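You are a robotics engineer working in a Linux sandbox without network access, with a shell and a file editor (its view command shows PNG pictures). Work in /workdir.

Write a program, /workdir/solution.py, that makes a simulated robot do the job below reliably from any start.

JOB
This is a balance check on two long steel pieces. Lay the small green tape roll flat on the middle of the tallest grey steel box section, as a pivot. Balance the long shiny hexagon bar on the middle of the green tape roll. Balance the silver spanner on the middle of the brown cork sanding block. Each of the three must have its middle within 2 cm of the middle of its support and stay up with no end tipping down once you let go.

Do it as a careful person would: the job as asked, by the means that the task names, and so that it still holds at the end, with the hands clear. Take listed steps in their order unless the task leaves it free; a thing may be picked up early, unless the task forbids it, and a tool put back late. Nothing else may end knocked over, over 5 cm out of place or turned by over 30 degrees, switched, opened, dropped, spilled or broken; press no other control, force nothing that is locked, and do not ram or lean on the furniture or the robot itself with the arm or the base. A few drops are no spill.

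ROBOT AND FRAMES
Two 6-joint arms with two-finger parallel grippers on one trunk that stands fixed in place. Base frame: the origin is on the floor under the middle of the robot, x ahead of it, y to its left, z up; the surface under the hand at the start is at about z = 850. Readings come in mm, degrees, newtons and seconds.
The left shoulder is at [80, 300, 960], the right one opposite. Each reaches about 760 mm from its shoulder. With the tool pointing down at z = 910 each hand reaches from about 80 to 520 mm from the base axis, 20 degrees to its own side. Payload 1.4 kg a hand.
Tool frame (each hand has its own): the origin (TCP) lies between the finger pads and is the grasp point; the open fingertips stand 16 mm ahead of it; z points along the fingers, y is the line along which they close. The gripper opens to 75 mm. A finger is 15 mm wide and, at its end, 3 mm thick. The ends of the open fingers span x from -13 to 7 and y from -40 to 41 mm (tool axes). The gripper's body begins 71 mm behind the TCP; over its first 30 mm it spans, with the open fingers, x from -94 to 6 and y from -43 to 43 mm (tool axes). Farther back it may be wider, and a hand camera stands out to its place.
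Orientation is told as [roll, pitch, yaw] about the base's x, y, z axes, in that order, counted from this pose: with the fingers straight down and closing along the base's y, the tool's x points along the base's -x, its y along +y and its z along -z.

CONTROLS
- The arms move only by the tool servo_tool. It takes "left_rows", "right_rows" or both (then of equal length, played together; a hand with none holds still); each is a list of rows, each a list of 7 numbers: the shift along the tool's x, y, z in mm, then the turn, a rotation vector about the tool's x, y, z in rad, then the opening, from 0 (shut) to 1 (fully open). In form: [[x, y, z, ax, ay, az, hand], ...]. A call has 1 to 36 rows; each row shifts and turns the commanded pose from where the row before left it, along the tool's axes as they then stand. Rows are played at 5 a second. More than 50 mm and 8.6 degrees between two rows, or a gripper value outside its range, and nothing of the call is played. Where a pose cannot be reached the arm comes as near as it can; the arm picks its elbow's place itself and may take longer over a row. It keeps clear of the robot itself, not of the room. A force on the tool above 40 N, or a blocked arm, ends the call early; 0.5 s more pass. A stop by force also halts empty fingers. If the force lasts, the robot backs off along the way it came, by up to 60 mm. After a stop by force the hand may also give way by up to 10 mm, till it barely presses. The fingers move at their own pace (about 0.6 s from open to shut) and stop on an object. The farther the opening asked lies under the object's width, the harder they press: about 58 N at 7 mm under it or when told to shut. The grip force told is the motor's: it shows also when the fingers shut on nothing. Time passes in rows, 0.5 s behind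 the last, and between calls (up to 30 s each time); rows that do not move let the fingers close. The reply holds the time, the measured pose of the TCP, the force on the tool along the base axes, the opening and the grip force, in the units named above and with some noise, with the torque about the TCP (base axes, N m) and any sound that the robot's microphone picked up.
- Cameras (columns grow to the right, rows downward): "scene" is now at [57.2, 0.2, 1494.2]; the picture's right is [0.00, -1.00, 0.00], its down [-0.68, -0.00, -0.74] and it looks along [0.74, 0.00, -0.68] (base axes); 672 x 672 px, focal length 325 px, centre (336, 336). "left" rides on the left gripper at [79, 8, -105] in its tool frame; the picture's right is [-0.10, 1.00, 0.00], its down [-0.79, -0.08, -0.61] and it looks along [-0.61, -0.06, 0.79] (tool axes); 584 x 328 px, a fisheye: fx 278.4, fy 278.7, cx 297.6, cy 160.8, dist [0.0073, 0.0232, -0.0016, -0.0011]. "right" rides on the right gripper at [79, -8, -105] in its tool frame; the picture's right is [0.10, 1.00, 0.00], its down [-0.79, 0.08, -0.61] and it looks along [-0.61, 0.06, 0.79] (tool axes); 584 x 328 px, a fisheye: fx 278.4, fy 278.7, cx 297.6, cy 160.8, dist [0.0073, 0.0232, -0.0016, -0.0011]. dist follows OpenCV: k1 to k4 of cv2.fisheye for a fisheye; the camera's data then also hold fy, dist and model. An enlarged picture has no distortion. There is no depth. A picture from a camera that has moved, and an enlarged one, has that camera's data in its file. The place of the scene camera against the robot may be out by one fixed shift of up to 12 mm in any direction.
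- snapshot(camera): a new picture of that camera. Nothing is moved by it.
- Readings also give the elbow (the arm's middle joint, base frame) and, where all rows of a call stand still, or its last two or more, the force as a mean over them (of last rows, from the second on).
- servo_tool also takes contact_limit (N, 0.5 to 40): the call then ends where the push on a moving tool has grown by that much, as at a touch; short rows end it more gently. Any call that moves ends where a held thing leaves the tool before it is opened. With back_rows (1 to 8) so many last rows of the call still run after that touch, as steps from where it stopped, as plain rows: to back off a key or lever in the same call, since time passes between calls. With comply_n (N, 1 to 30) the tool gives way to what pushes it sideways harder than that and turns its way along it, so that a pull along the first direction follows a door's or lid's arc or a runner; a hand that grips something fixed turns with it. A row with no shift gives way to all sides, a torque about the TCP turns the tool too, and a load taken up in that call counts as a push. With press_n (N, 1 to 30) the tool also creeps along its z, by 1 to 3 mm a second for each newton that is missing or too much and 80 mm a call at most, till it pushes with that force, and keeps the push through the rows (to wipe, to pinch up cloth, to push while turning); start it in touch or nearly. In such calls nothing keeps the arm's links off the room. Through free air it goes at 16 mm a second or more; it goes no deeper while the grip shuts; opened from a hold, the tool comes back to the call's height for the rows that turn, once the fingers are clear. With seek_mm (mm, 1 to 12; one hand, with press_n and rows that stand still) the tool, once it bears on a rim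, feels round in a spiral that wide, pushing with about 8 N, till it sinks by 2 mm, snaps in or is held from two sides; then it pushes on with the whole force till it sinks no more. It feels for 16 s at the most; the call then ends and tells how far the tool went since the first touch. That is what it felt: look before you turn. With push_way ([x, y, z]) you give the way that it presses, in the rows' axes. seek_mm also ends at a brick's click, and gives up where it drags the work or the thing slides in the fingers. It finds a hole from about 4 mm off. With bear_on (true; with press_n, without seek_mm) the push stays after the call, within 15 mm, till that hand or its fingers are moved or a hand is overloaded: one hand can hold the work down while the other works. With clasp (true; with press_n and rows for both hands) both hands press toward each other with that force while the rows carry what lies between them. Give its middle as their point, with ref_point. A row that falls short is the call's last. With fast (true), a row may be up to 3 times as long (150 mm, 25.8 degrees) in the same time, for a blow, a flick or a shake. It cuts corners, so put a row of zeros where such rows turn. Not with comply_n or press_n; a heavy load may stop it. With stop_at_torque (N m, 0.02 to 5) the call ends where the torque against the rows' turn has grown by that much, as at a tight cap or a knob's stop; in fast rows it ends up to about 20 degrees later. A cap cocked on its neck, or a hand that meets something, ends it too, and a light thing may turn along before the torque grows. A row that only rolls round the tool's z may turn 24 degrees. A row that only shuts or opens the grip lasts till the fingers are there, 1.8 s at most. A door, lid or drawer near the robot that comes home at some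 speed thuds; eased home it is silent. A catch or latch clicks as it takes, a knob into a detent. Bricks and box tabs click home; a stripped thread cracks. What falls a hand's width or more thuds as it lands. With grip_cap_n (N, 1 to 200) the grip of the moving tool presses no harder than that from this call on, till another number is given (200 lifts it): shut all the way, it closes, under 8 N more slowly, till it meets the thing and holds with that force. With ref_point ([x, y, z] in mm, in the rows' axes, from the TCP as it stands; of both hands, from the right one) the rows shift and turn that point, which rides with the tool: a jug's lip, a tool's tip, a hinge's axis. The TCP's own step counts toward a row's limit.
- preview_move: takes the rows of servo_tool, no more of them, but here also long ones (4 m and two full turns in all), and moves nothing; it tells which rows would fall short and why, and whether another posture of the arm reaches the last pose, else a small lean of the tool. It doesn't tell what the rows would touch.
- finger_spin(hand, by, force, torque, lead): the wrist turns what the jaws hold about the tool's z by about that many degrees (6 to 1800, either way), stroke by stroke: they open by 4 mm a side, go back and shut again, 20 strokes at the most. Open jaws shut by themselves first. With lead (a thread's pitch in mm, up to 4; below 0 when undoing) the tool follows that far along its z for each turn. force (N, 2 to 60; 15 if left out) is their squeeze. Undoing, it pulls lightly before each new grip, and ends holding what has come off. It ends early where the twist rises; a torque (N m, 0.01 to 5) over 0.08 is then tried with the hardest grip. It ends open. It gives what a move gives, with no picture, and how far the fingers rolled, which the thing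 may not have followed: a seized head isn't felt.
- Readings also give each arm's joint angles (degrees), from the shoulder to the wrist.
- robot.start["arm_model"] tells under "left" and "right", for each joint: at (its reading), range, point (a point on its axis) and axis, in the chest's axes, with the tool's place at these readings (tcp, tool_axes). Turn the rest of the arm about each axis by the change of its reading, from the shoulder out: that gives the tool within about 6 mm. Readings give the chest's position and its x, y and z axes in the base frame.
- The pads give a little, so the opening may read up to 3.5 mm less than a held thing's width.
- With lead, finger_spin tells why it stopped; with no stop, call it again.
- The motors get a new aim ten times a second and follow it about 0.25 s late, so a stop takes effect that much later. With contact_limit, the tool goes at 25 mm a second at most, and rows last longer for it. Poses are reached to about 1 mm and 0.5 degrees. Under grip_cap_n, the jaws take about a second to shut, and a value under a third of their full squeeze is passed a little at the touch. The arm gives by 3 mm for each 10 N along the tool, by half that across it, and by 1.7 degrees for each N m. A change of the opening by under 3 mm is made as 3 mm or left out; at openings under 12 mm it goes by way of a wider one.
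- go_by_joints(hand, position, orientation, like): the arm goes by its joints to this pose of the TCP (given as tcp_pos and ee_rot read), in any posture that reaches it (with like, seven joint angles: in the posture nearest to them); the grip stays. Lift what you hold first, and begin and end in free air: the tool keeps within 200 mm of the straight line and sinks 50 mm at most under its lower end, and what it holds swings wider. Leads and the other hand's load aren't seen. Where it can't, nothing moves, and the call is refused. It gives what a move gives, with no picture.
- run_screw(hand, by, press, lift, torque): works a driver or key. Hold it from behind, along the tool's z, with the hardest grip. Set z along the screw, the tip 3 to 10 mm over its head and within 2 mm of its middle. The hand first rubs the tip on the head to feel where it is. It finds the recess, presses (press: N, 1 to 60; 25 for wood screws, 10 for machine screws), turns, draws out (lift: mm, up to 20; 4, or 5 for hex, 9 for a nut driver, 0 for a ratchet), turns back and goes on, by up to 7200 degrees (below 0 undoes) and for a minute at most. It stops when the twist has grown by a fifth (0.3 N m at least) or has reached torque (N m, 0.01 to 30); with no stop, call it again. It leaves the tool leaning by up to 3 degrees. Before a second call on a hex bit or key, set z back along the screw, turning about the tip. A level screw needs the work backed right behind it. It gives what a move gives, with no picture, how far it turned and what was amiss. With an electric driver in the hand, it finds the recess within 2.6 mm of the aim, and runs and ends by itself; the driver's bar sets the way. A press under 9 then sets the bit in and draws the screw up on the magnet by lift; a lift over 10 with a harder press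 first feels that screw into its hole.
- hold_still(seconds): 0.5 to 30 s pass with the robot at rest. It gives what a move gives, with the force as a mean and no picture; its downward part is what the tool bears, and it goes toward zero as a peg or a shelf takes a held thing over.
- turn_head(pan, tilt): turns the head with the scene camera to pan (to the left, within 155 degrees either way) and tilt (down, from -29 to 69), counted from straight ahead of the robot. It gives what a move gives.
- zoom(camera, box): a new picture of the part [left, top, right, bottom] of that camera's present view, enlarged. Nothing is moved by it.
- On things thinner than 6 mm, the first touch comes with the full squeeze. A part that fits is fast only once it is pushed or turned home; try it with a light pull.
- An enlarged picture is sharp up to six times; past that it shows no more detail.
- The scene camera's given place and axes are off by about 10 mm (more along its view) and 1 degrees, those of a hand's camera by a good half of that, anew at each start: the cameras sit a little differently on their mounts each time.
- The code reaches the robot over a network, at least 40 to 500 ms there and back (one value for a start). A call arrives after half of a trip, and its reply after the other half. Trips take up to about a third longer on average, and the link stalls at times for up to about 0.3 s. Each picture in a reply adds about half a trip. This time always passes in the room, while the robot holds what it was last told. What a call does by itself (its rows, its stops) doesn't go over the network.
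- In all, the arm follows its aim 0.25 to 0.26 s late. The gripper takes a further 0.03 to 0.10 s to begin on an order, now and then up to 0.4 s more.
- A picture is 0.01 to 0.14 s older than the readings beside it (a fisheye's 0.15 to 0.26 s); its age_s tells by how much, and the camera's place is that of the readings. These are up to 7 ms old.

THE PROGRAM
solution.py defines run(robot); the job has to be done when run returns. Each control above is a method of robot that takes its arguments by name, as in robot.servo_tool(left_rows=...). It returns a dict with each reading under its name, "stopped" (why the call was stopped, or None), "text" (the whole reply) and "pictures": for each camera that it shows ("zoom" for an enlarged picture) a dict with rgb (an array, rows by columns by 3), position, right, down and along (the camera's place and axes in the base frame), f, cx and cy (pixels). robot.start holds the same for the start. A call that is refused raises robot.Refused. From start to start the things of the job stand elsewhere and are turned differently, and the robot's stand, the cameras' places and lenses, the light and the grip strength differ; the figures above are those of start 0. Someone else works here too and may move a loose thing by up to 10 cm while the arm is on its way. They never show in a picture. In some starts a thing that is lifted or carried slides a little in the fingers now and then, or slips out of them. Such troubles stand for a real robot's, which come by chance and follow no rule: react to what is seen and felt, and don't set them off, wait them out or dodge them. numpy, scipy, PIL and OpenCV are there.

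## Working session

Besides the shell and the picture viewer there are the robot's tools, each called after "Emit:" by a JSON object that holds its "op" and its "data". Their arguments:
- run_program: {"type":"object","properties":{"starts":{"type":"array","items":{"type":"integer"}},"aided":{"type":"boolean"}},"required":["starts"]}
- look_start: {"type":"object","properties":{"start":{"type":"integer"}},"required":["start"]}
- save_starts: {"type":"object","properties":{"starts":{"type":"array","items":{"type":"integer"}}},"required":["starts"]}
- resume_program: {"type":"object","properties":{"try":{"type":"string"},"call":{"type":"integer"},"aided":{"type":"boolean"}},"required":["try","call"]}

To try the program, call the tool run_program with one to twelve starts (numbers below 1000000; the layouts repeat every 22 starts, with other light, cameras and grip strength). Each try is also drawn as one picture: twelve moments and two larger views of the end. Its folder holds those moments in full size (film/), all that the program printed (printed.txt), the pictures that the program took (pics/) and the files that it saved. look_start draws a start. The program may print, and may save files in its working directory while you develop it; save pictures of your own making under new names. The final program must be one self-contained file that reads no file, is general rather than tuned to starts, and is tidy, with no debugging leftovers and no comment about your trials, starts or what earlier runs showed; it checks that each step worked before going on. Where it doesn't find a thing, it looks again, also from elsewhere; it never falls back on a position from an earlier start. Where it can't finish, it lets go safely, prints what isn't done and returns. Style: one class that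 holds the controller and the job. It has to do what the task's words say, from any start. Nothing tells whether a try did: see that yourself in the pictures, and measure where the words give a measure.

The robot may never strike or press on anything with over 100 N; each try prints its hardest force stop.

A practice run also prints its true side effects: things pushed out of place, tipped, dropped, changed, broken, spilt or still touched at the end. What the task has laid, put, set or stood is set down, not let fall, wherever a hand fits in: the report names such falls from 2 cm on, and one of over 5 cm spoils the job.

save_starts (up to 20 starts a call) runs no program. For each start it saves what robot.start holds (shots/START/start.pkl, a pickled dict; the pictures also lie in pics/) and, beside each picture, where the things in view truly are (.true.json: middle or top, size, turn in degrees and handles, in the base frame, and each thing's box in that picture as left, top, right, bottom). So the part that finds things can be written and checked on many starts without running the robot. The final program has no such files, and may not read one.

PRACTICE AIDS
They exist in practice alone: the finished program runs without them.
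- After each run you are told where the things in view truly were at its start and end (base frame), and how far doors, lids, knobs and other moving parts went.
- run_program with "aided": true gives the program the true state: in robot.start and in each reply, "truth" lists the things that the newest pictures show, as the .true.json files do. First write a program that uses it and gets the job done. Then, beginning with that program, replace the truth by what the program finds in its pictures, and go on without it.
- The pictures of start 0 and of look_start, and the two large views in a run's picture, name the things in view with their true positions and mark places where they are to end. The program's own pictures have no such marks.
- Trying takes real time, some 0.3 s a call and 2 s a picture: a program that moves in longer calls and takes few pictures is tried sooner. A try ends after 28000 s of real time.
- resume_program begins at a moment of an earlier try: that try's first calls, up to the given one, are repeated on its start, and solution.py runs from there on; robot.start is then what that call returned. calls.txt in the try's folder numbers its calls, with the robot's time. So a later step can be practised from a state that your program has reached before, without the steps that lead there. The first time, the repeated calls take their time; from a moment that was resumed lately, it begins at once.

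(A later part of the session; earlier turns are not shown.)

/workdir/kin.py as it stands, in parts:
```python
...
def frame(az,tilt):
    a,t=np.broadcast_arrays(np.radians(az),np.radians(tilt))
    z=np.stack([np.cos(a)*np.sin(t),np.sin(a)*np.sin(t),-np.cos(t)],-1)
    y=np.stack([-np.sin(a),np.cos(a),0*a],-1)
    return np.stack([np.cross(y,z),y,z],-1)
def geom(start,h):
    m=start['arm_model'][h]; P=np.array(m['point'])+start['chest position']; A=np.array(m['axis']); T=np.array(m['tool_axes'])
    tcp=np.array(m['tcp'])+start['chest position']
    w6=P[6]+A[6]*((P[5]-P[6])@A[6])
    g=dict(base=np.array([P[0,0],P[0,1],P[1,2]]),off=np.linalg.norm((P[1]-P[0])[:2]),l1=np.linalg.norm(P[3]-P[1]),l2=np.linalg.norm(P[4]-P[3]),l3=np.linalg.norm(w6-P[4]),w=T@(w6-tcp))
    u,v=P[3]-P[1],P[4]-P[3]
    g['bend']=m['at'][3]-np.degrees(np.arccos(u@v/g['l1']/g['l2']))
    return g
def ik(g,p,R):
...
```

```bash
cd /workdir && head -c 600 runs/006_start0/calls.txt; cat > dev_fric.py <<'E'
import re,numpy as np,pickle
from kin import *
from scipy.spatial.transform import Rotation as Rot
st=pickle.load(open('shots/0/start.pkl','rb')); g=geom(st,'left')
def joints(p,R):
    w=p+R@g['w']-g['base']; q1=np.degrees(np.arctan2(w[1],w[0])); q=ik(g,p,R)
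    e=w*[1,1,0]/np.hypot(w[0],w[1]); n=np.cross([0,0,1],e)
    return np.array([q1,q['q2'],q['q4'],q['q5'],np.degrees(np.arcsin(R[:,2]@n)),np.degrees(np.arcsin(R[:,0]@n))])
tilts=[10,0,30,30,30,30,35,35]+[35]*10+[0]*8+[45]*9+[30,30,30]
L=[l for l in open('runs/006_start0/printed.txt') if l.startswith('move')]
prev=None
for l,t in zip(L,tilts):
    a=[np.array([float(v) for v in re.split('[ ,]+',x.strip())]) for x in re.findall(r'\[([-\d. ,e]+)\]',l)]
    p=a[0]; tgt=p-a[1]; R=frame(0,t); Rm=Rot.from_rotvec(np.radians(a[2])).as_matrix()@R
    qc,qm=joints(tgt,R),joints(p,Rm)
    print(np.round(tgt),t,'dq',np.round(qm-prev,1) if prev is not None else '','lag',np.round(qc-qm,2),'F',a[3]); prev=qm
E
python3 dev_fric.py
```

```text
1 1.3 s hold_still
2 2.9 s servo_tool
3 4.4 s hold_still
4 5.9 s hold_still
5 7.4 s hold_still
6 8.9 s hold_still
7 10.7 s servo_tool
8 12.2 s hold_still
9 13.7 s hold_still
10 15.2 s hold_still
11 17.2 s servo_tool
12 18.6 s hold_still
13 20.1 s hold_still
14 21.4 s servo_tool
15 22.9 s hold_still
16 24.4 s hold_still
17 26.4 s servo_tool
18 28.0 s hold_still
19 29.5 s hold_still
20 30.7 s servo_tool
21 32.2 s hold_still
22 33.6 s hold_still
23 35.9 s servo_tool
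24 37.3 s hold_still
25 38.8 s hold_still
26 40.4 s hold_still
27 42.8 s servo_tool
28 44.3 s hold_still
29 45.8 s hold_still
30 47.[396. 300. 980.] 10 dq  lag [-0.2  -1.04  0.17  0.07 -0.03 -0.41] F [-4.5 -1.2 -4.1]
[470. 230. 900.] 0 dq [ -8.4  29.1 -26.6   6.4  -0.   -8.7] lag [-0.47  0.68 -0.79  0.41 -0.04 -0.37] F [-10.2   2.9  -3.3]
[470. 230. 880.] 30 dq [ -2.4 -25.3  47.5 -51.    5.2  -0.8] lag [-0.17 -0.73  0.42 -0.18  0.13 -0.23] F [ 6.4 -0.5 -0.6]
[470. 230. 876.] 30 dq [-0.   0.1  0.5 -0.4 -0.   0. ] lag [-0.13 -0.43  0.48 -0.63  0.17 -0.28] F [ 3.9 -0.7  0.1]
[473. 230. 876.] 30 dq [ 0.1  0.1 -1.   0.2  0.1 -0.1] lag [-0.12  0.02  0.63 -0.65  0.06 -0.11] F [-3.8  1.  -0.6]
[470. 232. 878.] 30 dq [ 0.1 -0.1  0.1 -0.1 -0.1  0.1] lag [-0.02 -0.71  1.24 -0.41  0.08  0.02] F [ 3.1 -0.5  0.2]
[600. 230. 950.] 35 dq [  2.3  22.  -49.   21.7  -0.3   2.5] lag [-0.04 -0.66  1.77 -0.72 -0.1  -0.13] F [-9.   0.3 -2.6]
[620. 230. 890.] 35 dq [ 0.1  5.9  2.3 -8.1 -0.   0. ] lag [ 0.15 -0.2   2.23 -1.75 -0.26  0.12] F [-6.2  0.8 -0.3]
[620. 230. 880.] 35 dq [-0.   0.   1.7 -2.2 -0.  -0. ] lag [ 0.16  0.15  2.19 -1.55 -0.24  0.14] F [-0.7 -0.6  1.8]
[620. 230. 875.] 35 dq [ 0.   0.4  0.5 -0.9 -0.   0. ] lag [ 0.14 -0.08  2.41 -1.64 -0.22  0.14] F [-0.1  0.   1.5]
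[620. 230. 872.] 35 dq [ 0.  -0.   0.6 -0.7  0.   0. ] lag [ 0.13  0.08  2.24 -1.54 -0.22  0.12] F [-0.3  0.3  2.8]
[620. 230. 870.] 35 dq [ 0.   0.1  0.1 -0.2 -0.   0. ] lag [ 0.12  0.07  2.4  -1.69 -0.22  0.12] F [ 0.2 -0.3  1.9]
[620. 230. 868.] 35 dq [-0.   0.2  0.7 -0.7 -0.1  0.1] lag [ 0.13 -0.03  2.   -1.38 -0.14  0.05] F [ 2.  -0.7  1.9]
[620. 230. 866.] 35 dq [-0.  -0.   0.4 -0.5  0.1 -0.1] lag [ 0.15  0.1   1.88 -1.31 -0.23  0.15] F [-0.4 -0.4  2.7]
[620. 230. 864.] 35 dq [ 0.   0.   0.2 -0.2 -0.   0. ] lag [ 0.11  0.19  1.99 -1.49 -0.2   0.11] F [ 0.4 -0.8  2.1]
[620. 230. 862.] 35 dq [ 0.   0.   0.7 -0.5 -0.1  0.1] lag [ 0.09  0.27  1.57 -1.35 -0.11  0.04] F [-0.4 -0.2  1.7]
[620. 230. 860.] 35 dq [-0.   0.1  0.3 -0.5  0.1 -0.1] lag [ 0.12  0.33  1.49 -1.25 -0.19  0.13] F [ 0.5 -0.1  1.6]
[620. 230. 858.] 35 dq [-0.  -0.1  0.4 -0.5  0.   0. ] lag [ 0.12  0.56  1.37 -1.15 -0.22  0.12] F [1.1 0.8 2.5]
[470. 230. 900.] 0 dq [-0.3 -1.2 -8.8 46.  -4.5 -1.6] lag [-0.35 -1.42  2.   -1.14 -0.32 -0.55] F [ 4.3  0.8 -0.5]
[470. 230. 875.] 0 dq [-0.3 -0.1  4.3 -4.8 -0.  -0.3] lag [-0.09 -0.86  2.52 -1.7  -0.3  -0.29] F [ 3.4 -0.4  0.4]
[470. 230. 870.] 0 dq [ 0.  -0.2  1.2 -1.1  0.  -0.1] lag [-0.11 -0.48  2.2  -1.57 -0.33 -0.21] F [ 5.9 -0.7  1.7]
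[470. 230. 868.] 0 dq [-0.   0.1  0.  -0.1 -0.   0.1] lag [-0.09 -0.49  2.51 -1.88 -0.33 -0.29] F [-2.4  0.2  1.1]
[470. 230. 866.] 0 dq [ 0.   0.   0.  -0.5 -0.   0. ] lag [-0.1  -0.45  2.8  -1.78 -0.29 -0.3 ] F [ 4.7 -0.3  1.3]
[470. 230. 864.] 0 dq [-0.  -0.6  2.6 -2.1  0.  -0. ] lag [-0.07  0.2   0.51 -0.04 -0.3  -0.27] F [7.3 1.  4.1]
[470. 230. 862.] 0 dq [ 0.   0.   0.  -0.1  0.   0. ] lag [-0.07  0.27  0.77 -0.38 -0.3  -0.27] F [9.  0.4 6.5]
[470. 230. 860.] 0 dq [-0.  -0.1  0.2 -0.2  0.  -0. ] lag [-0.07  0.48  0.89 -0.6  -0.32 -0.27] F [9.5 0.5 7.7]
[470. 230. 890.] 45 dq [ -3.5 -35.4  59.  -66.4   7.9  -0.7] lag [ 0.02 -1.1  -0.06  0.41  0.39  0.55] F [ 5.7 -0.7  0. ]
[470. 230. 880.] 45 dq [ 0.   0.1  0.9 -1.9 -0.  -0. ] lag [ 0.01  0.02  0.17 -0.13  0.41  0.57] F [1.  0.4 1.5]
[470. 230. 877.] 45 dq [-0.1  0.4  0.6 -1.1  0.2 -0. ] lag [ 0.07  0.02 -0.11  0.22  0.22  0.59] F [0.1 0.1 2.2]
[470. 230. 874.] 45 dq [ 0.   0.5  0.1 -0.6 -0.1  0.1] lag [ 0.02 -0.12  0.16  0.12  0.32  0.49] F [0.  1.  2.3]
[470. 230. 872.] 45 dq [-0.2  0.2  0.4 -0.7  0.4 -0. ] lag [ 0.2  -0.06 -0.06  0.32 -0.03  0.53] F [2.1 0.7 2.1]
[470. 230. 870.] 45 dq [ 0.1  0.3  0.1 -0.6 -0.1 -0. ] lag [ 0.14 -0.09  0.02  0.39  0.06  0.54] F [0.7 0.1 1.8]
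[470. 230. 868.] 45 dq [ 0.  -0.   0.5 -0.5  0.   0.1] lag [ 0.11  0.2  -0.26  0.37  0.02  0.45] F [ 0.8 -0.5  2.3]
[470. 230. 866.] 45 dq [ 0.   0.5  0.2 -0.7 -0.   0. ] lag [ 0.09 -0.05 -0.21  0.57  0.03  0.44] F [-1.5  0.3  1.8]
[470. 230. 864.] 45 dq [-0.1  0.3  0.4 -0.7  0.1 -0.1] lag [ 0.21 -0.08 -0.36  0.74 -0.05  0.52] F [0.8 0.4 2.3]
[470. 230. 900.] 30 dq [  1.2   3.6 -20.8  32.2  -2.9  -0.3] lag [ 0.41  0.57 -1.73  1.31 -0.31  0.06] F [-7.8  1.  -1.4]
[470. 230. 880.] 30 dq [-0.   1.9  1.2 -3.4  0.1 -0.2] lag [ 0.45  0.19 -0.16  0.41 -0.39  0.29] F [ 0.1 -1.1  3.6]
[470. 230. 850.] 30 dq [ 0.   1.7  2.3 -3.9 -0.2  0.1] lag [ 0.44  1.48  1.11 -2.11 -0.2   0.16] F [-1.5  0.5  9.4]
```

```bash
cd /workdir && cat > dev_cal.py <<'E'
import numpy as np,cv2,pickle,time
from scipy.spatial.transform import Rotation as Rot
from scipy.optimize import least_squares
def view(p,cam):
    return dict(cam=cam,rgb=p['rgb'],pos=np.array(p['position'],float),axes=np.array([p['right'],p['down'],p['along']],float),f=np.array([p['f'],p.get('fy',p['f'])]),c=np.array([p['cx'],p['cy']]),dist=p.get('dist'))
def project(v,P):
    q=(P-v['pos'])@v['axes'].T
    if v['dist'] is None: xy=q[...,:2]/np.maximum(q[...,2:],1e-3)
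    else:
        r=np.hypot(q[...,0],q[...,1])+1e-9; t=np.arctan2(r,q[...,2]); xy=q[...,:2]*(t*np.polyval([*v['dist'][::-1],1],t*t)/r)[...,None]
    return xy*v['f']+v['c']
def ortho(v,z,x0,y0,shape,res=1.,img=None):
    i,j=np.mgrid[:shape[0],:shape[1]]
    uv=project(v,np.stack([x0+i*res,y0+j*res,np.full(shape,z)],-1)).astype(np.float32)
    im=v['rgb'] if img is None else img
    h,w=im.shape[:2]
    return cv2.remap(im,uv[...,0],uv[...,1],cv2.INTER_LINEAR),(uv[...,0]>=0)&(uv[...,0]<=w-1)&(uv[...,1]>=0)&(uv[...,1]<=h-1)
if __name__=='__main__':
    log=pickle.load(open('runs/005_start0/log.pkl','rb'))
    V=[(tag,view(p,k)) for tag,rep,last in log for k,p in rep.get('pictures',{}).items()]
    cal=[v for t,v in V if t=='cal']
    cv2.imwrite('view/a.png',np.vstack([np.hstack([v['rgb'][::-1,::-1] for v in cal[i:i+4]]) for i in (0,4)])[...,::-1])
    sv=[v for t,v in V if t=='survey']
    M=np.zeros((600,1400,3),np.uint8)
    for v in (sv[0],sv[2],sv[1]):
        o,m=ortho(v,850,300,-700,M.shape[:2]); M[m]=o[m]
    o=[ortho(cal[i],850,300,-700,M.shape[:2])[0] for i in (0,4)]
    cv2.imwrite('view/b.png',np.vstack([M[::-1,::-1],np.hstack([o[1][:,:700],o[0][:,700:]])[:450][::-1,::-1]])[...,::-1])
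    side=[v for t,v in V if t=='side'][0]
    cv2.imwrite('view/c.png',np.hstack([side['rgb']]+[v['rgb'] for t,v in V if t in('hover hexagon bar','set insulating tape') and v['cam']=='zoom'])[...,::-1])
E
python3 dev_cal.py
```

```text
(no output)
```

View /workdir/view/a.png

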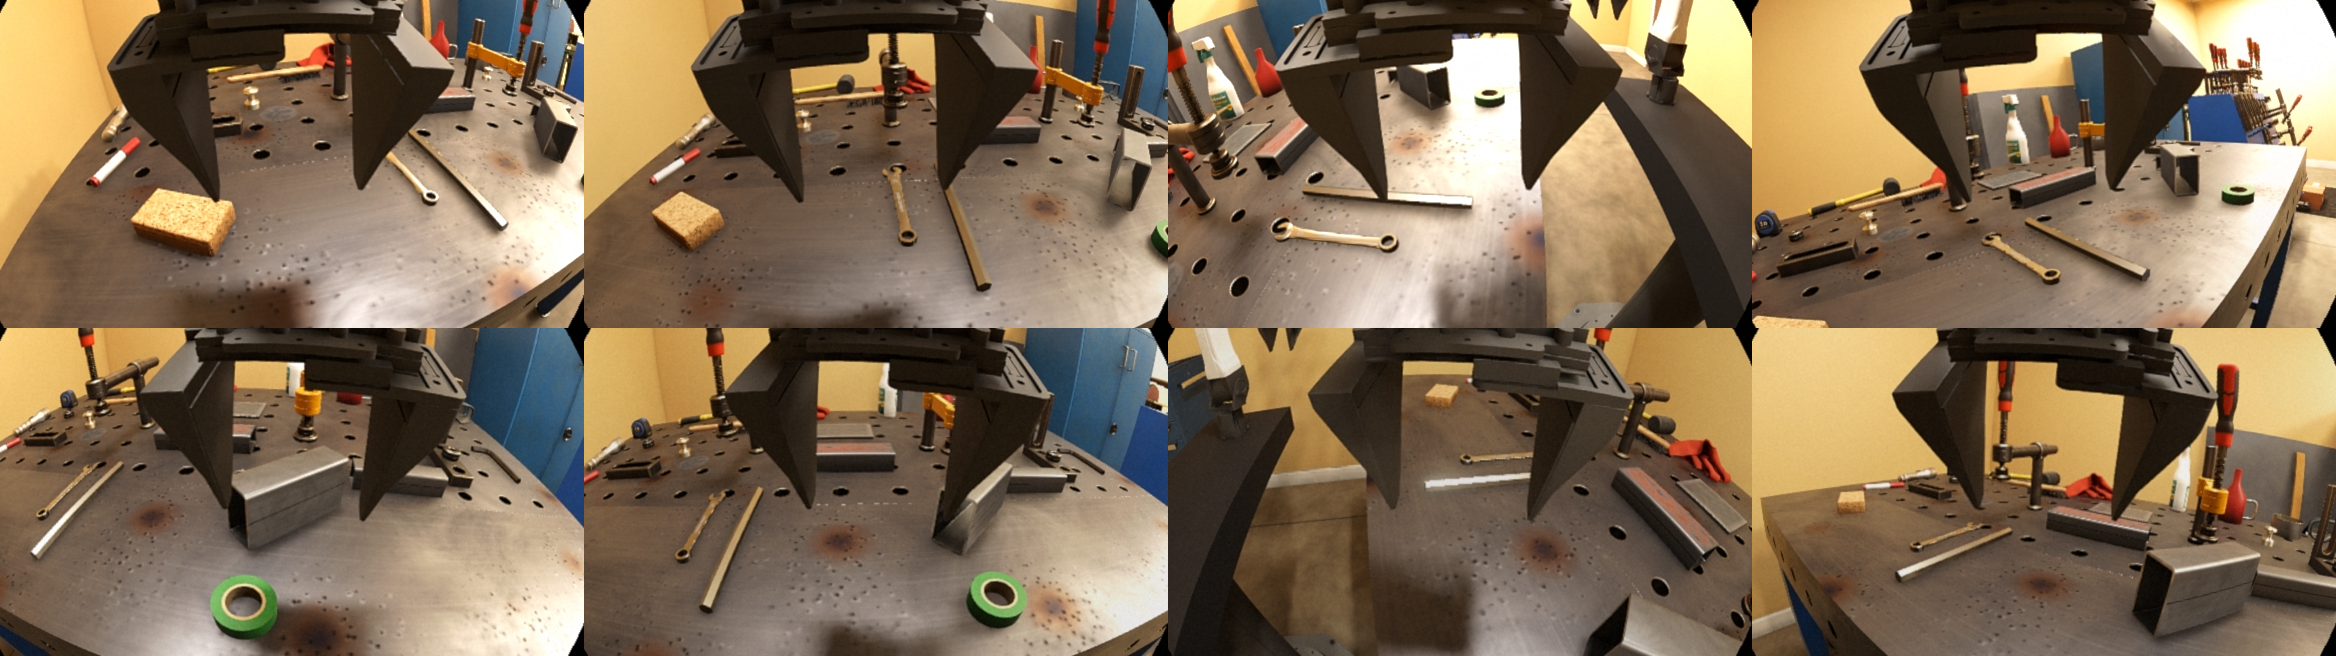

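View /workdir/view/b.png

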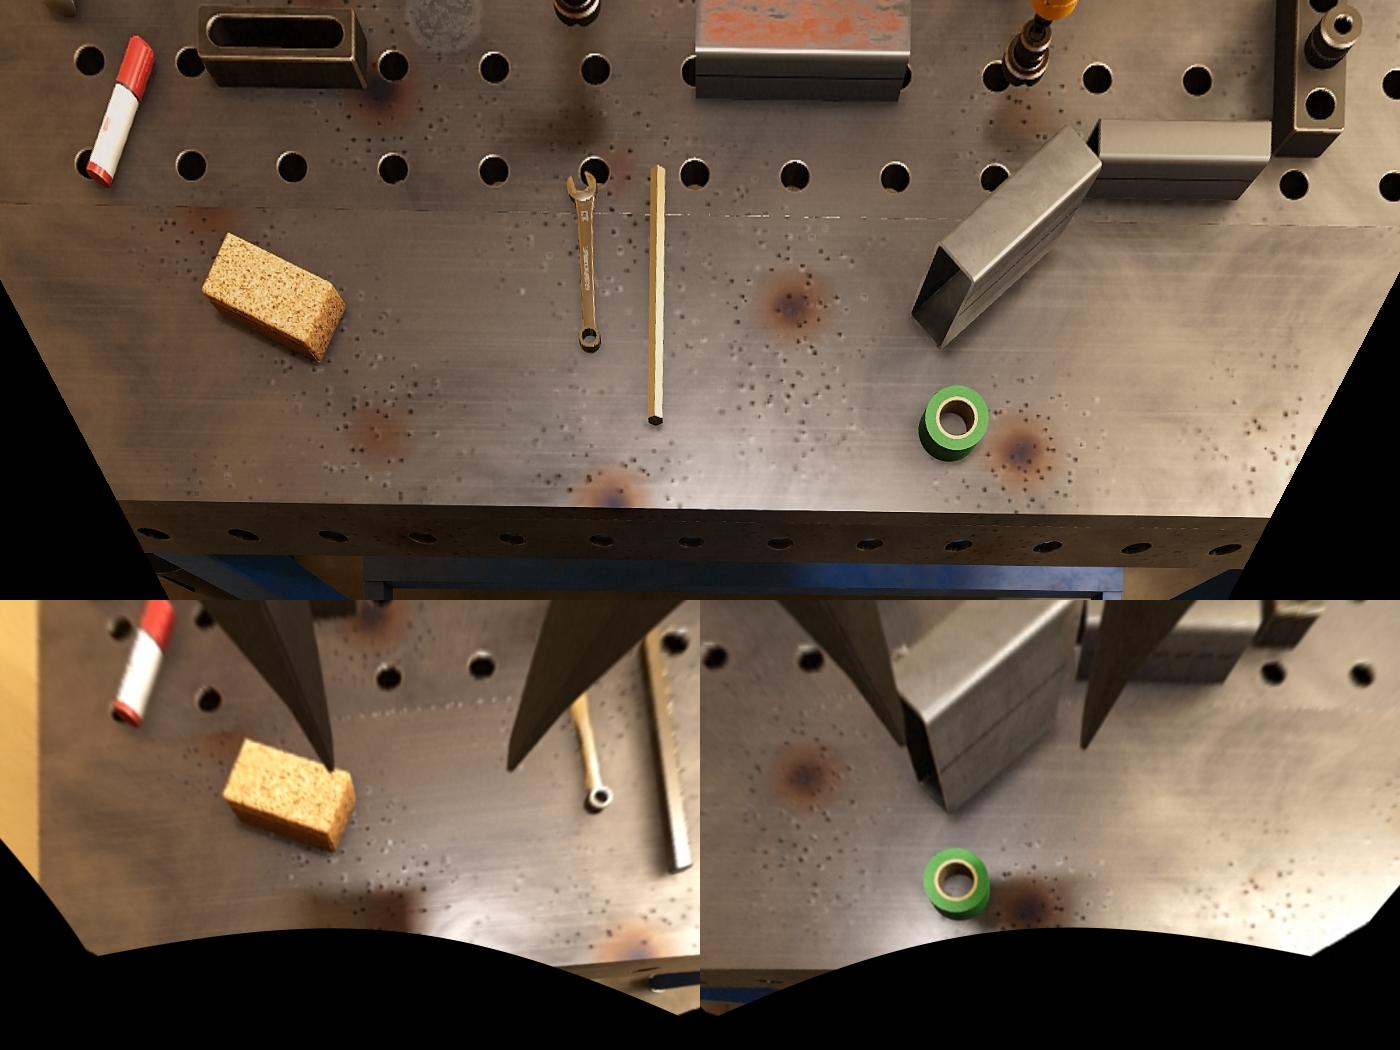

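View /workdir/view/c.png

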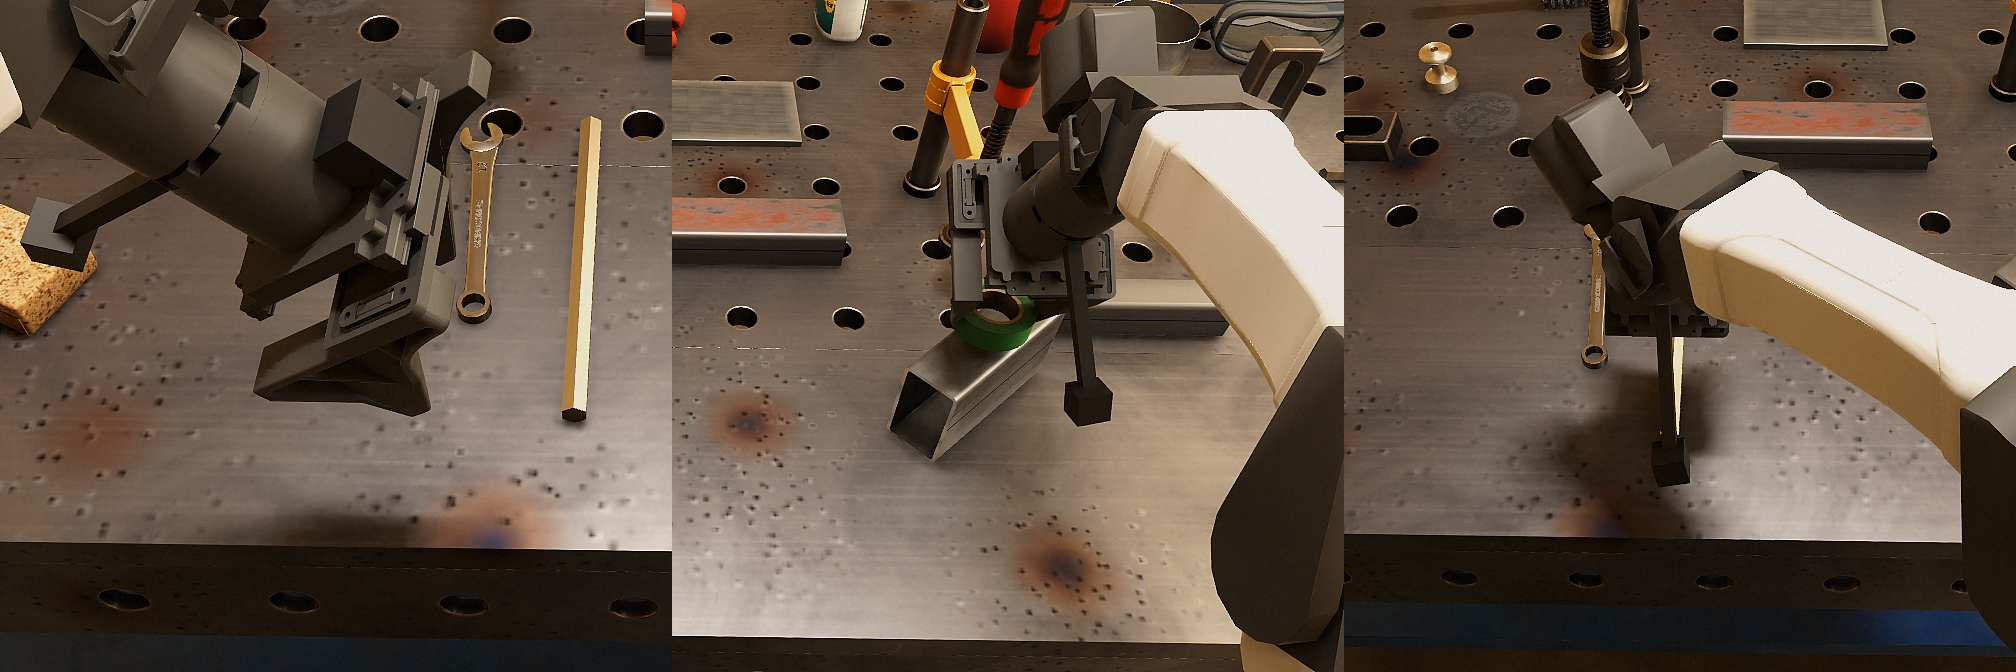

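```bash
cd /workdir && cat > dev_cal2.py <<'E'
from dev_cal import *
def fixed(v,fix):
    return dict(v,pos=v['pos']+fix[:3]@v['axes'],axes=Rot.from_rotvec(fix[3:]/573).as_matrix()@v['axes'])
def rays(v,uv):
    xy=(uv-v['c'])/v['f']
    if v['dist'] is None: q=np.concatenate([xy,np.ones_like(xy[...,:1])],-1)
    else:
        d=np.linalg.norm(xy,axis=-1,keepdims=True)+1e-9; t=d.copy()
        for _ in range(6): t=d/np.polyval([*v['dist'][::-1],1],t*t)
        q=np.concatenate([xy/d*np.sin(t),np.cos(t)],-1)
    return q@v['axes']
def drop(v,uv,z):
    d=rays(v,uv); return v['pos']+d*((z-v['pos'][2])/d[...,2:])
X0,Y0,SH=250,-700,(600,1400)
def tex(o):
    g=np.log(cv2.cvtColor(o,cv2.COLOR_RGB2GRAY).astype(np.float32)+20)
    b=cv2.GaussianBlur(g,(0,0),1.3)-cv2.GaussianBlur(g,(0,0),4)
    return np.tanh(b/(2*np.sqrt(cv2.GaussianBlur(b*b,(0,0),12))+0.01))
def match(A,mA,B,mB,reach,half=24,step=24):
    out=[]; mA=cv2.erode(mA.astype(np.uint8),np.ones((2*half+9,)*2,np.uint8)); mB=cv2.erode(mB.astype(np.uint8),np.ones((2*half+9,)*2,np.uint8))
    e=half+reach
    for i in range(e,A.shape[0]-e,step):
        for j in range(e,A.shape[1]-e,step):
            if not(mA[i,j] and mB[i,j]): continue
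            r=cv2.matchTemplate(B[i-e:i+e+1,j-e:j+e+1],A[i-half:i+half+1,j-half:j+half+1],cv2.TM_CCOEFF_NORMED)
            _,s,_,(b,a)=cv2.minMaxLoc(r)
            if s<0.45 or not(0<a<2*reach and 0<b<2*reach): continue
            w=r[a-1:a+2,b-1:b+2]; g=np.array([w[2,1]-w[0,1],w[1,2]-w[1,0]])/2; x=(w[2,2]+w[0,0]-w[0,2]-w[2,0])/4
            H=-np.array([[w[2,1]+w[0,1]-2*s,x],[x,w[1,2]+w[1,0]-2*s]])
            ev=np.linalg.eigvalsh(H)
            if ev[0]<0.2*ev[1]: continue
            d=np.linalg.solve(H,g)
            out.append([i,j,i+a-reach+d[0],j+b-reach+d[1],s])
    return np.array(out).reshape(-1,5)
def calibrate(scene,hands,z=850.,verbose=True):
    x=np.zeros(19); idx={'scene':0,'left':6,'right':12}
    for reach,scales in ((40,(8,3,1.5)),(6,(1.,0.6))):
        ref=fixed(scene[0],x[:6]); M=np.zeros(SH+(3,),np.uint8); mM=np.zeros(SH,bool)
        for v in scene:
            o,m=ortho(fixed(v,x[:6]),z+x[18],X0,Y0,SH); M[m]=o[m]; mM|=m
        B=tex(M); obs=[]
        for v in hands:
            k=idx[v['cam']]; w=fixed(v,x[k:k+6]); o,m=ortho(w,z+x[18],X0,Y0,SH)
            i,j=np.mgrid[:SH[0],:SH[1]]; m&=np.hypot(i+X0-w['pos'][0],j+Y0-w['pos'][1])<1.7*(w['pos'][2]-z)
            p=match(tex(o),m,B,mM,reach)
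            P=lambda a:np.c_[a+[X0,Y0],np.full(len(a),z+x[18])]
            obs.append((v,project(w,P(p[:,:2])),project(ref,P(p[:,2:4]))))
        prior=np.array([12,12,12,10,10,10]+[5,5,5,6,6,6]*2+[3.])
        def res(x,split=False):
            r=[(drop(fixed(v,x[idx[v['cam']]:idx[v['cam']]+6]),a,z+x[18])-drop(fixed(scene[0],x[:6]),b,z+x[18]))[:,:2] for v,a,b in obs]
            return r if split else np.concatenate(r)
        for sc in scales:
            for it in range(4):
                r=res(x); w=1/np.sqrt(1+(r*r).sum(1,keepdims=True)/sc**2)**(1 if sc>2 else 2)/sc
                f=lambda x:np.r_[(res(x)*w).ravel(),x/prior]
                x=least_squares(f,x,max_nfev=3).x
        if verbose: print(reach,[(len(r),int((np.linalg.norm(r,axis=1)<1.2).sum())) for r in res(x,True)],np.round(x,1),np.median(np.linalg.norm(res(x),axis=1)))
    return x
if __name__=='__main__':
    log=pickle.load(open('runs/005_start0/log.pkl','rb'))
    V=[(tag,view(p,k if k!='zoom' else 'scene')) for tag,rep,last in log for k,p in rep.get('pictures',{}).items()]
    cal=[v for t,v in V if t=='cal']; sv=[v for t,v in V if t=='survey']; sv=[sv[0],sv[2],sv[1]]
    t=time.time(); x=calibrate(sv,cal); print(time.time()-t); np.save('view/x5.npy',x)
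    for sub in ([0,1,2,4,5,6],[0,2,3,4,6,7]): print(np.round(calibrate(sv,[cal[i] for i in sub],verbose=False),1))
    M=np.zeros(SH+(3,),np.uint8)
    for v in sv:
        o,m=ortho(fixed(v,x[:6]),850,X0,Y0,SH); M[m]=o[m]
    g=cv2.cvtColor(M,cv2.COLOR_RGB2GRAY)
    for y in range(-500,600,100):
        i,j=750-X0-20,y-Y0-20; w=g[i:i+41,j:j+41].astype(float); m=w<(np.median(w[0])+w.min())/2; a,b=np.nonzero(m); print(y,np.round([a.mean()-20,b.mean()-20],1),m.sum(),end=' | ')
    for t,v in V:
        if t in('cal','survey'):
            k={'scene':0,'left':6,'right':12}[v['cam']]
            o=[]
            for w in (v,fixed(v,x[k:k+6])):
                im,m=ortho(w,869,452-50,-259-50,(201,201),0.5); hsv=cv2.cvtColor(im,cv2.COLOR_RGB2HSV); g=((hsv[...,0]>40)&(hsv[...,0]<85)&(hsv[...,1]>80)).astype(np.uint8)
                cs,hi=cv2.findContours(g,cv2.RETR_CCOMP,cv2.CHAIN_APPROX_NONE)
                for c,h in zip(cs,hi[0] if len(cs) else []):
                    if h[3]>=0 and len(c)>100: e=cv2.fitEllipse(c); o.append((np.round(np.array(e[0][::-1])/2-50,1),np.round(np.array(e[1])/2,1)))
            if o: print('\n',v['cam'],o,end='')
E
python3 dev_cal2.py
```

```text
40 [(55, 12), (54, 8), (19, 0), (7, 0), (141, 93), (123, 30), (47, 14), (21, 15)] [ 18.4  -7.5  13.9  27.1   5.2  14.3 -10.1 -10.3  -1.4   3.3  18.1 -24.5
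   7.6  -8.7  -7.4   3.7  -0.5  13.2  -3.2] 1.973401850076059
6 [(84, 15), (57, 5), (0, 0), (0, 0), (138, 122), (115, 30), (77, 18), (16, 10)] [ 16.6   4.2  12.9  18.4   3.6  15.6 -14.1  -8.4  -2.7  -0.4  12.3 -25.3
   8.  -12.1  -9.3  11.5   0.5  15.4  -3. ] 1.8850739155296474
4.643209218978882
[ 17.8   6.3   6.5  14.3   5.2  16.2  -9.6  -5.2  -3.6  -3.4  15.2 -16.1
   8.3  -9.5 -13.4  15.   -0.1  16.1   2.7]
[  6.4   1.8 -16.1  12.6   1.3  11.1   3.9   0.5  -8.6   4.1   5.4 -21.1
   5.6  -6.7 -18.6  16.4   5.2  12.2  -0.6]
-500 [17.3 11.4] 53 | -400 [ 5.5 13.3] 136 | -300 [15.2  5.8] 195 | -200 [10.8 10.1] 437 | -100 [8.4 0.1] 988 | 0 [ 9.2 -7.8] 623 | 100 [13.  -8.1] 360 | 200 [ 11.6 -11.4] 335 | 300 [ 6.4 -2.9] 386 | 400 [ 0.7 -0.1] 999 | 500 [-3.2 -1.5] 49 | 
 scene [(array([16.6,  9.2]), array([41.3, 42.3])), (array([-6.7,  4.1]), array([39.9, 40.1]))]
 scene [(array([16.6,  9.3]), array([41.4, 42.2])), (array([-6.7,  4.1]), array([39.8, 40.1]))]
 right [(array([ 6.2, -1.9]), array([40.1, 41.2])), (array([-6.6,  1.8]), array([40.1, 40.6]))]
 right [(array([ 3.5, -2. ]), array([38.6, 40.1])), (array([-4. ,  3.5]), array([39.3, 40.8]))]
```

```bash
cd /workdir && cat > dev_cal3.py <<'E'
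from dev_cal2 import *
def mosaic(sv,fix,z=850):
    M=np.zeros(SH+(3,),np.uint8); mM=np.zeros(SH,bool)
    for v in sv:
        o,m=ortho(fixed(v,fix),z,X0,Y0,SH); M[m]=o[m]; mM|=m
    return M,mM
def holecal(sv,fix,gx,gy,extra=[]):
    for it in range(2):
        obs=list(extra)
        for v in sv:
            w=fixed(v,fix); o,m=ortho(w,850,gx-60,-700,(420,1400)); g=cv2.GaussianBlur(cv2.cvtColor(o,cv2.COLOR_RGB2GRAY).astype(np.float32),(0,0),1)
            T=np.ones((41,41),np.float32); cv2.circle(T,(20,20),14,0,-1); r=cv2.matchTemplate(g,T,cv2.TM_CCOEFF_NORMED)
            for a in range(3):
                for y in range(-600+gy,600,100):
                    i,j=40+a*100,y+680; R=38 if it==0 else 6
                    if not m[i+20-30:i+20+30,j+20-30:j+20+30].all(): continue
                    _,s,_,(b,c)=cv2.minMaxLoc(r[i-R:i+R,j-R:j+R])
                    if s>0.8: obs.append(([gx+a*100,y,850],w,project(w,np.array([gx+a*100+c-R,y+b-R,850.])),v))
        f=lambda x:np.r_[np.concatenate([drop(fixed(v,x),uv,P[2])[:2]-P[:2] for P,w,uv,v in obs]),x/30]
        s=least_squares(f,fix,loss='soft_l1'); fix=s.x
    print('holes',len(obs),np.round(fix,1),np.abs(s.fun[:-6]).mean())
    return fix
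if __name__=='__main__':
    log=pickle.load(open('runs/005_start0/log.pkl','rb'))
    V=[(tag,view(p,k if k!='zoom' else 'scene')) for tag,rep,last in log for k,p in rep.get('pictures',{}).items()]
    cal=[v for t,v in V if t=='cal']; sv=[v for t,v in V if t=='survey']; sv=[sv[0],sv[2],sv[1]]
    fix=holecal(sv,np.zeros(6),700,0,[([452,-259,869],None,project(sv[2],np.array([452+16.6,-259+9.2,869])),sv[2])]*3)
    M,mM=mosaic(sv,fix); B=tex(M); ims=[]
    for v in cal+[v for t,v in V if t.startswith('hover') and v['cam']!='scene']:
        x=np.zeros(6)
        for reach,scales in ((40,(8,3,1.5)),(10,(3,1.5)),(6,(1.,0.6))):
            w=fixed(v,x); o,m=ortho(w,850,X0,Y0,SH); i,j=np.mgrid[:SH[0],:SH[1]]; m&=np.hypot(i+X0-w['pos'][0],j+Y0-w['pos'][1])<1.7*(w['pos'][2]-850)
            p=match(tex(o),m,B,mM,reach,half=16,step=12)
            if len(p)<5: break
            a=project(w,np.c_[p[:,:2]+[X0,Y0],np.full(len(p),850)]); b=p[:,2:4]+[X0,Y0]
            for sc in scales:
                s=least_squares(lambda x:np.r_[(drop(fixed(v,x),a,850)[:,:2]-b).ravel(),x/20],x,loss='cauchy',f_scale=sc); x=s.x
        r=np.linalg.norm(s.fun[:-6].reshape(-1,2),axis=1)
        print(v['cam'],len(r),(r<1).sum(),np.round(np.median(r),2),np.round(x,1))
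        o=ortho(fixed(v,x),850,X0,Y0,SH)[0]; j=int(v['pos'][1]-Y0); j=np.clip(j-250,0,900)
        ims.append(np.dstack([cv2.cvtColor(o,cv2.COLOR_RGB2GRAY)]+[cv2.cvtColor(M,cv2.COLOR_RGB2GRAY)]*2)[100:500,j:j+500][::-1,::-1])
    cv2.imwrite('view/a.png',np.vstack([np.hstack(ims[:3]),np.hstack(ims[4:7])])[...,::-1])
E
python3 dev_cal3.py
```

```text
holes 32 [ 10.4   1.9 -15.2  10.3   2.9   7.2] 0.14348494433365722
left 513 459 0.38 [  9.4  -5.8 -10.5  26.1  22.9 -43.5]
left 648 599 0.28 [  7.2  -4.   -9.9  30.   27.6 -35.9]
left 403 316 0.49 [  6.3   4.   -4.3   8.1  14.3 -58.8]
left 101 91 0.32 [  5.    1.4  -9.3  24.5  19.4 -51.2]
right 638 590 0.37 [  5.7  -7.5 -17.1  19.1   7.7   9.2]
right 569 512 0.29 [  7.2  -8.  -17.8  24.1  -0.   -1.6]
right 380 310 0.47 [  8.5   0.7 -15.3  -2.2  13.2  23.2]
right 103 99 0.3 [  6.1  -4.3 -18.1  18.9   6.3  10.6]
right 54 51 0.18 [  6.2  -4.5 -18.5  18.6   8.8   8.2]
right 7 7 0.26 [  9.7  -0.3 -16.6   5.6   2.1  -0. ]
left 82 73 0.25 [  7.8  -2.2  -9.8  25.3  24.  -39.3]
```

```bash
cd /workdir && cat > dev_t.py <<'E'
from dev_cal2 import *
ims=[]
for s in (0,1,2,3):
    st=pickle.load(open(f'shots/{s}/start.pkl','rb')); row=[]
    for h in ('left','right'):
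        v=view(st['pictures'][h],h); R=Rot.from_euler('xyz',st[h+'_ee_rot'],degrees=True).as_matrix()@np.diag([-1,1,-1]); p=np.array(st[h+'_tcp_pos'])
        print(s,h,np.round(R.T@(v['pos']-p),1),np.round(v['axes']@R,3).tolist(),v['f'],v['c'])
        im=cv2.resize(np.clip(v['rgb']*2.,0,255).astype(np.uint8),None,fx=2,fy=2)
        for y in (-38,38):
            for q in ([-3,y,16],[7,y,16],[-13,y,16],[0,y,0]):
                u=project(v,p+R@q)*2+.5; cv2.circle(im,(int(u[0]),int(u[1])),3,(0,255,0),-1)
        row.append(im[180:420,330:860])
    ims.append(np.hstack(row))
cv2.imwrite('view/a.png',np.vstack(ims)[...,::-1])
log=pickle.load(open('runs/005_start0/log.pkl','rb'))
for tag,rep,last in log:
    if tag=='cal' and rep.get('pictures'):
        for h,pp in rep['pictures'].items():
            v=view(pp,h); R=Rot.from_euler('xyz',last[h+'_ee_rot'],degrees=True).as_matrix()@np.diag([-1,1,-1]); p=np.array(last[h+'_tcp_pos'])
            print(h,np.round(R.T@(v['pos']-p),1),np.round(v['axes']@R,3).tolist(),v['f'],v['c'],pp['age_s'])
E
python3 dev_t.py
```

```text
0 left [  78.9    7.7 -104.3] [[-0.098, 0.995, 0.0], [-0.787, -0.077, -0.612], [-0.609, -0.06, 0.791]] [278.4 278.7] [297.6 160.8]
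0 right [  78.3   -7.3 -104.2] [[0.098, 0.995, -0.0], [-0.787, 0.077, -0.612], [-0.609, 0.06, 0.791]] [278.4 278.7] [297.6 160.8]
1 left [  79.     7.6 -104.1] [[-0.099, 0.995, 0.0], [-0.787, -0.078, -0.612], [-0.609, -0.061, 0.791]] [278.4 278.7] [297.6 160.8]
1 right [ 73.8  -6.5 -98.8] [[0.097, 0.995, 0.001], [-0.788, 0.078, -0.611], [-0.608, 0.058, 0.792]] [278.4 278.7] [297.6 160.8]
2 left [  79.2    7.6 -104.1] [[-0.097, 0.995, -0.001], [-0.788, -0.078, -0.611], [-0.608, -0.059, 0.792]] [278.4 278.7] [297.6 160.8]
2 right [ 71.2  -6.6 -94.9] [[0.098, 0.995, 0.0], [-0.787, 0.077, -0.612], [-0.609, 0.06, 0.791]] [278.4 278.7] [297.6 160.8]
3 left [  79.3    7.9 -104.4] [[-0.097, 0.995, 0.0], [-0.787, -0.077, -0.612], [-0.609, -0.06, 0.791]] [278.4 278.7] [297.6 160.8]
3 right [  78.4   -7.3 -104.4] [[0.098, 0.995, 0.0], [-0.787, 0.078, -0.613], [-0.61, 0.06, 0.79]] [278.4 278.7] [297.6 160.8]
left [  77.2    7.3 -104.4] [[-0.1, 0.995, -0.001], [-0.786, -0.08, -0.613], [-0.61, -0.06, 0.79]] [278.4 278.7] [297.6 160.8] 0.233
left [  79.1    7.6 -103.8] [[-0.097, 0.995, -0.0], [-0.786, -0.077, -0.613], [-0.61, -0.059, 0.79]] [278.4 278.7] [297.6 160.8] 0.259
left [  79.3    7.8 -103.9] [[-0.098, 0.995, -0.0], [-0.787, -0.078, -0.613], [-0.61, -0.06, 0.79]] [278.4 278.7] [297.6 160.8] 0.229
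left [  79.5    8.  -104.3] [[-0.097, 0.995, -0.001], [-0.787, -0.077, -0.612], [-0.609, -0.059, 0.791]] [278.4 278.7] [297.6 160.8] 0.238
right [  78.    -7.1 -104.2] [[0.098, 0.995, -0.0], [-0.787, 0.077, -0.612], [-0.609, 0.06, 0.791]] [278.4 278.7] [297.6 160.8] 0.162
right [  78.4   -6.7 -104.1] [[0.094, 0.996, 0.003], [-0.786, 0.076, -0.614], [-0.611, 0.056, 0.79]] [278.4 278.7] [297.6 160.8] 0.189
right [  78.4   -7.3 -104. ] [[0.096, 0.995, -0.0], [-0.788, 0.076, -0.612], [-0.609, 0.059, 0.791]] [278.4 278.7] [297.6 160.8] 0.181
right [  78.4   -7.5 -104.2] [[0.098, 0.995, -0.001], [-0.787, 0.077, -0.612], [-0.609, 0.061, 0.791]] [278.4 278.7] [297.6 160.8] 0.168
```

View /workdir/view/a.png

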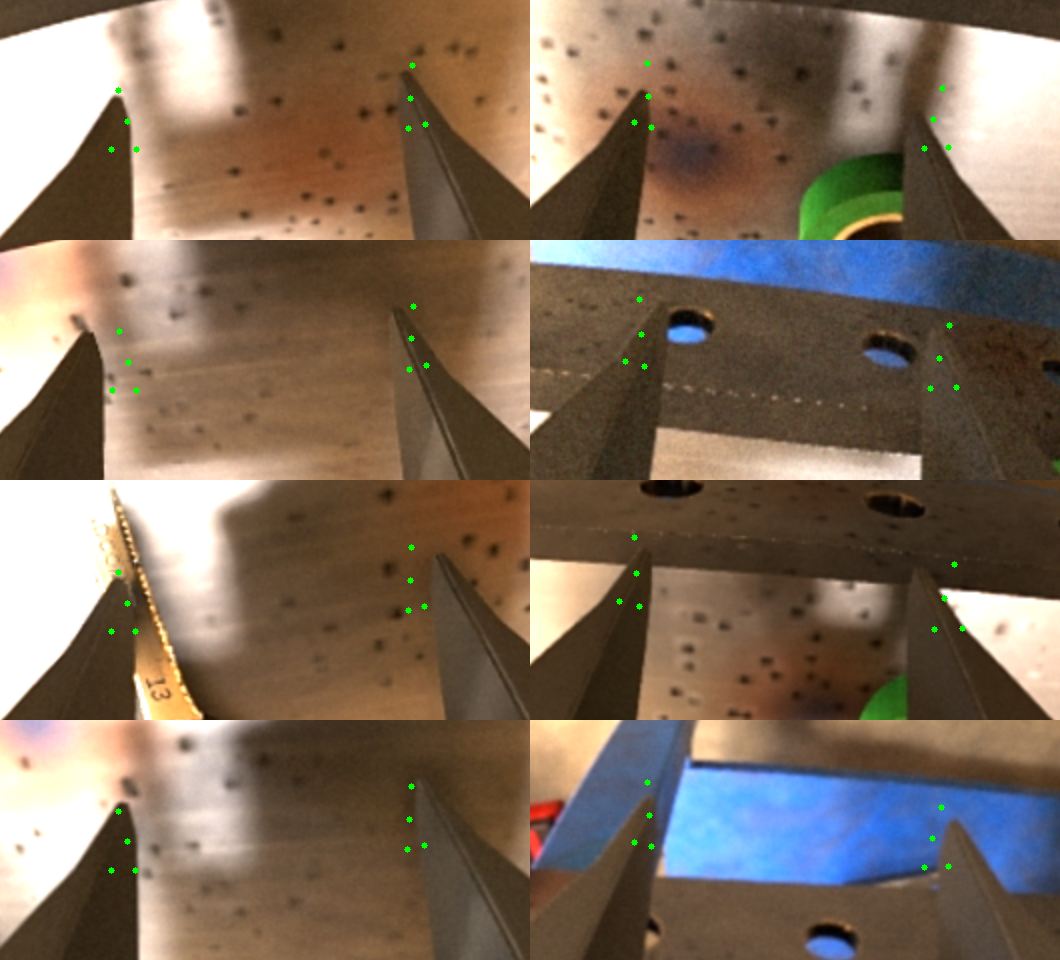

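```bash
cd /workdir && cat > dev_t.py <<'E'
from dev_cal2 import *
log=pickle.load(open('runs/005_start0/log.pkl','rb'))
fix=np.array([10.4,1.9,-15.2,10.3,2.9,7.2]); ims=[]
for tag,rep,last in log:
    if tag in('side','set spanner','set insulating tape') and 'zoom' in rep.get('pictures',{}):
        h='right' if 'tape' in tag else 'left'
        v=fixed(view(rep['pictures']['zoom'],'scene'),fix); R=Rot.from_euler('xyz',last[h+'_ee_rot'],degrees=True).as_matrix()@np.diag([-1,1,-1]); p=np.array(last[h+'_tcp_pos'])
        im=np.clip(v['rgb']*1.8,0,255).astype(np.uint8); o=last[h+'_opening']/2; sg=1 if h=='left' else -1
        for a,b in (([-44,0,-166],[-44,0,-71]),([7,o,16],[7,-o,16]),([79,8*sg,-105],[79+12*.61,8*sg,-105-12*.79]),([6,-43,-71],[6,43,-71]),([-94,-43,-71],[-94,43,-71]),([6,-43,-71],[-94,-43,-71]),([6,43,-71],[-94,43,-71])):
            u=[tuple(np.round(project(v,p+R@np.array(q))).astype(int).tolist()) for q in (a,b)]; cv2.line(im,*u,(0,255,0),1); cv2.circle(im,u[0],3,(255,0,0),-1)
        ims.append(im)
cv2.imwrite('view/a.png',np.hstack(ims)[...,::-1])
E
python3 dev_t.py
```

```text
(no output)
```

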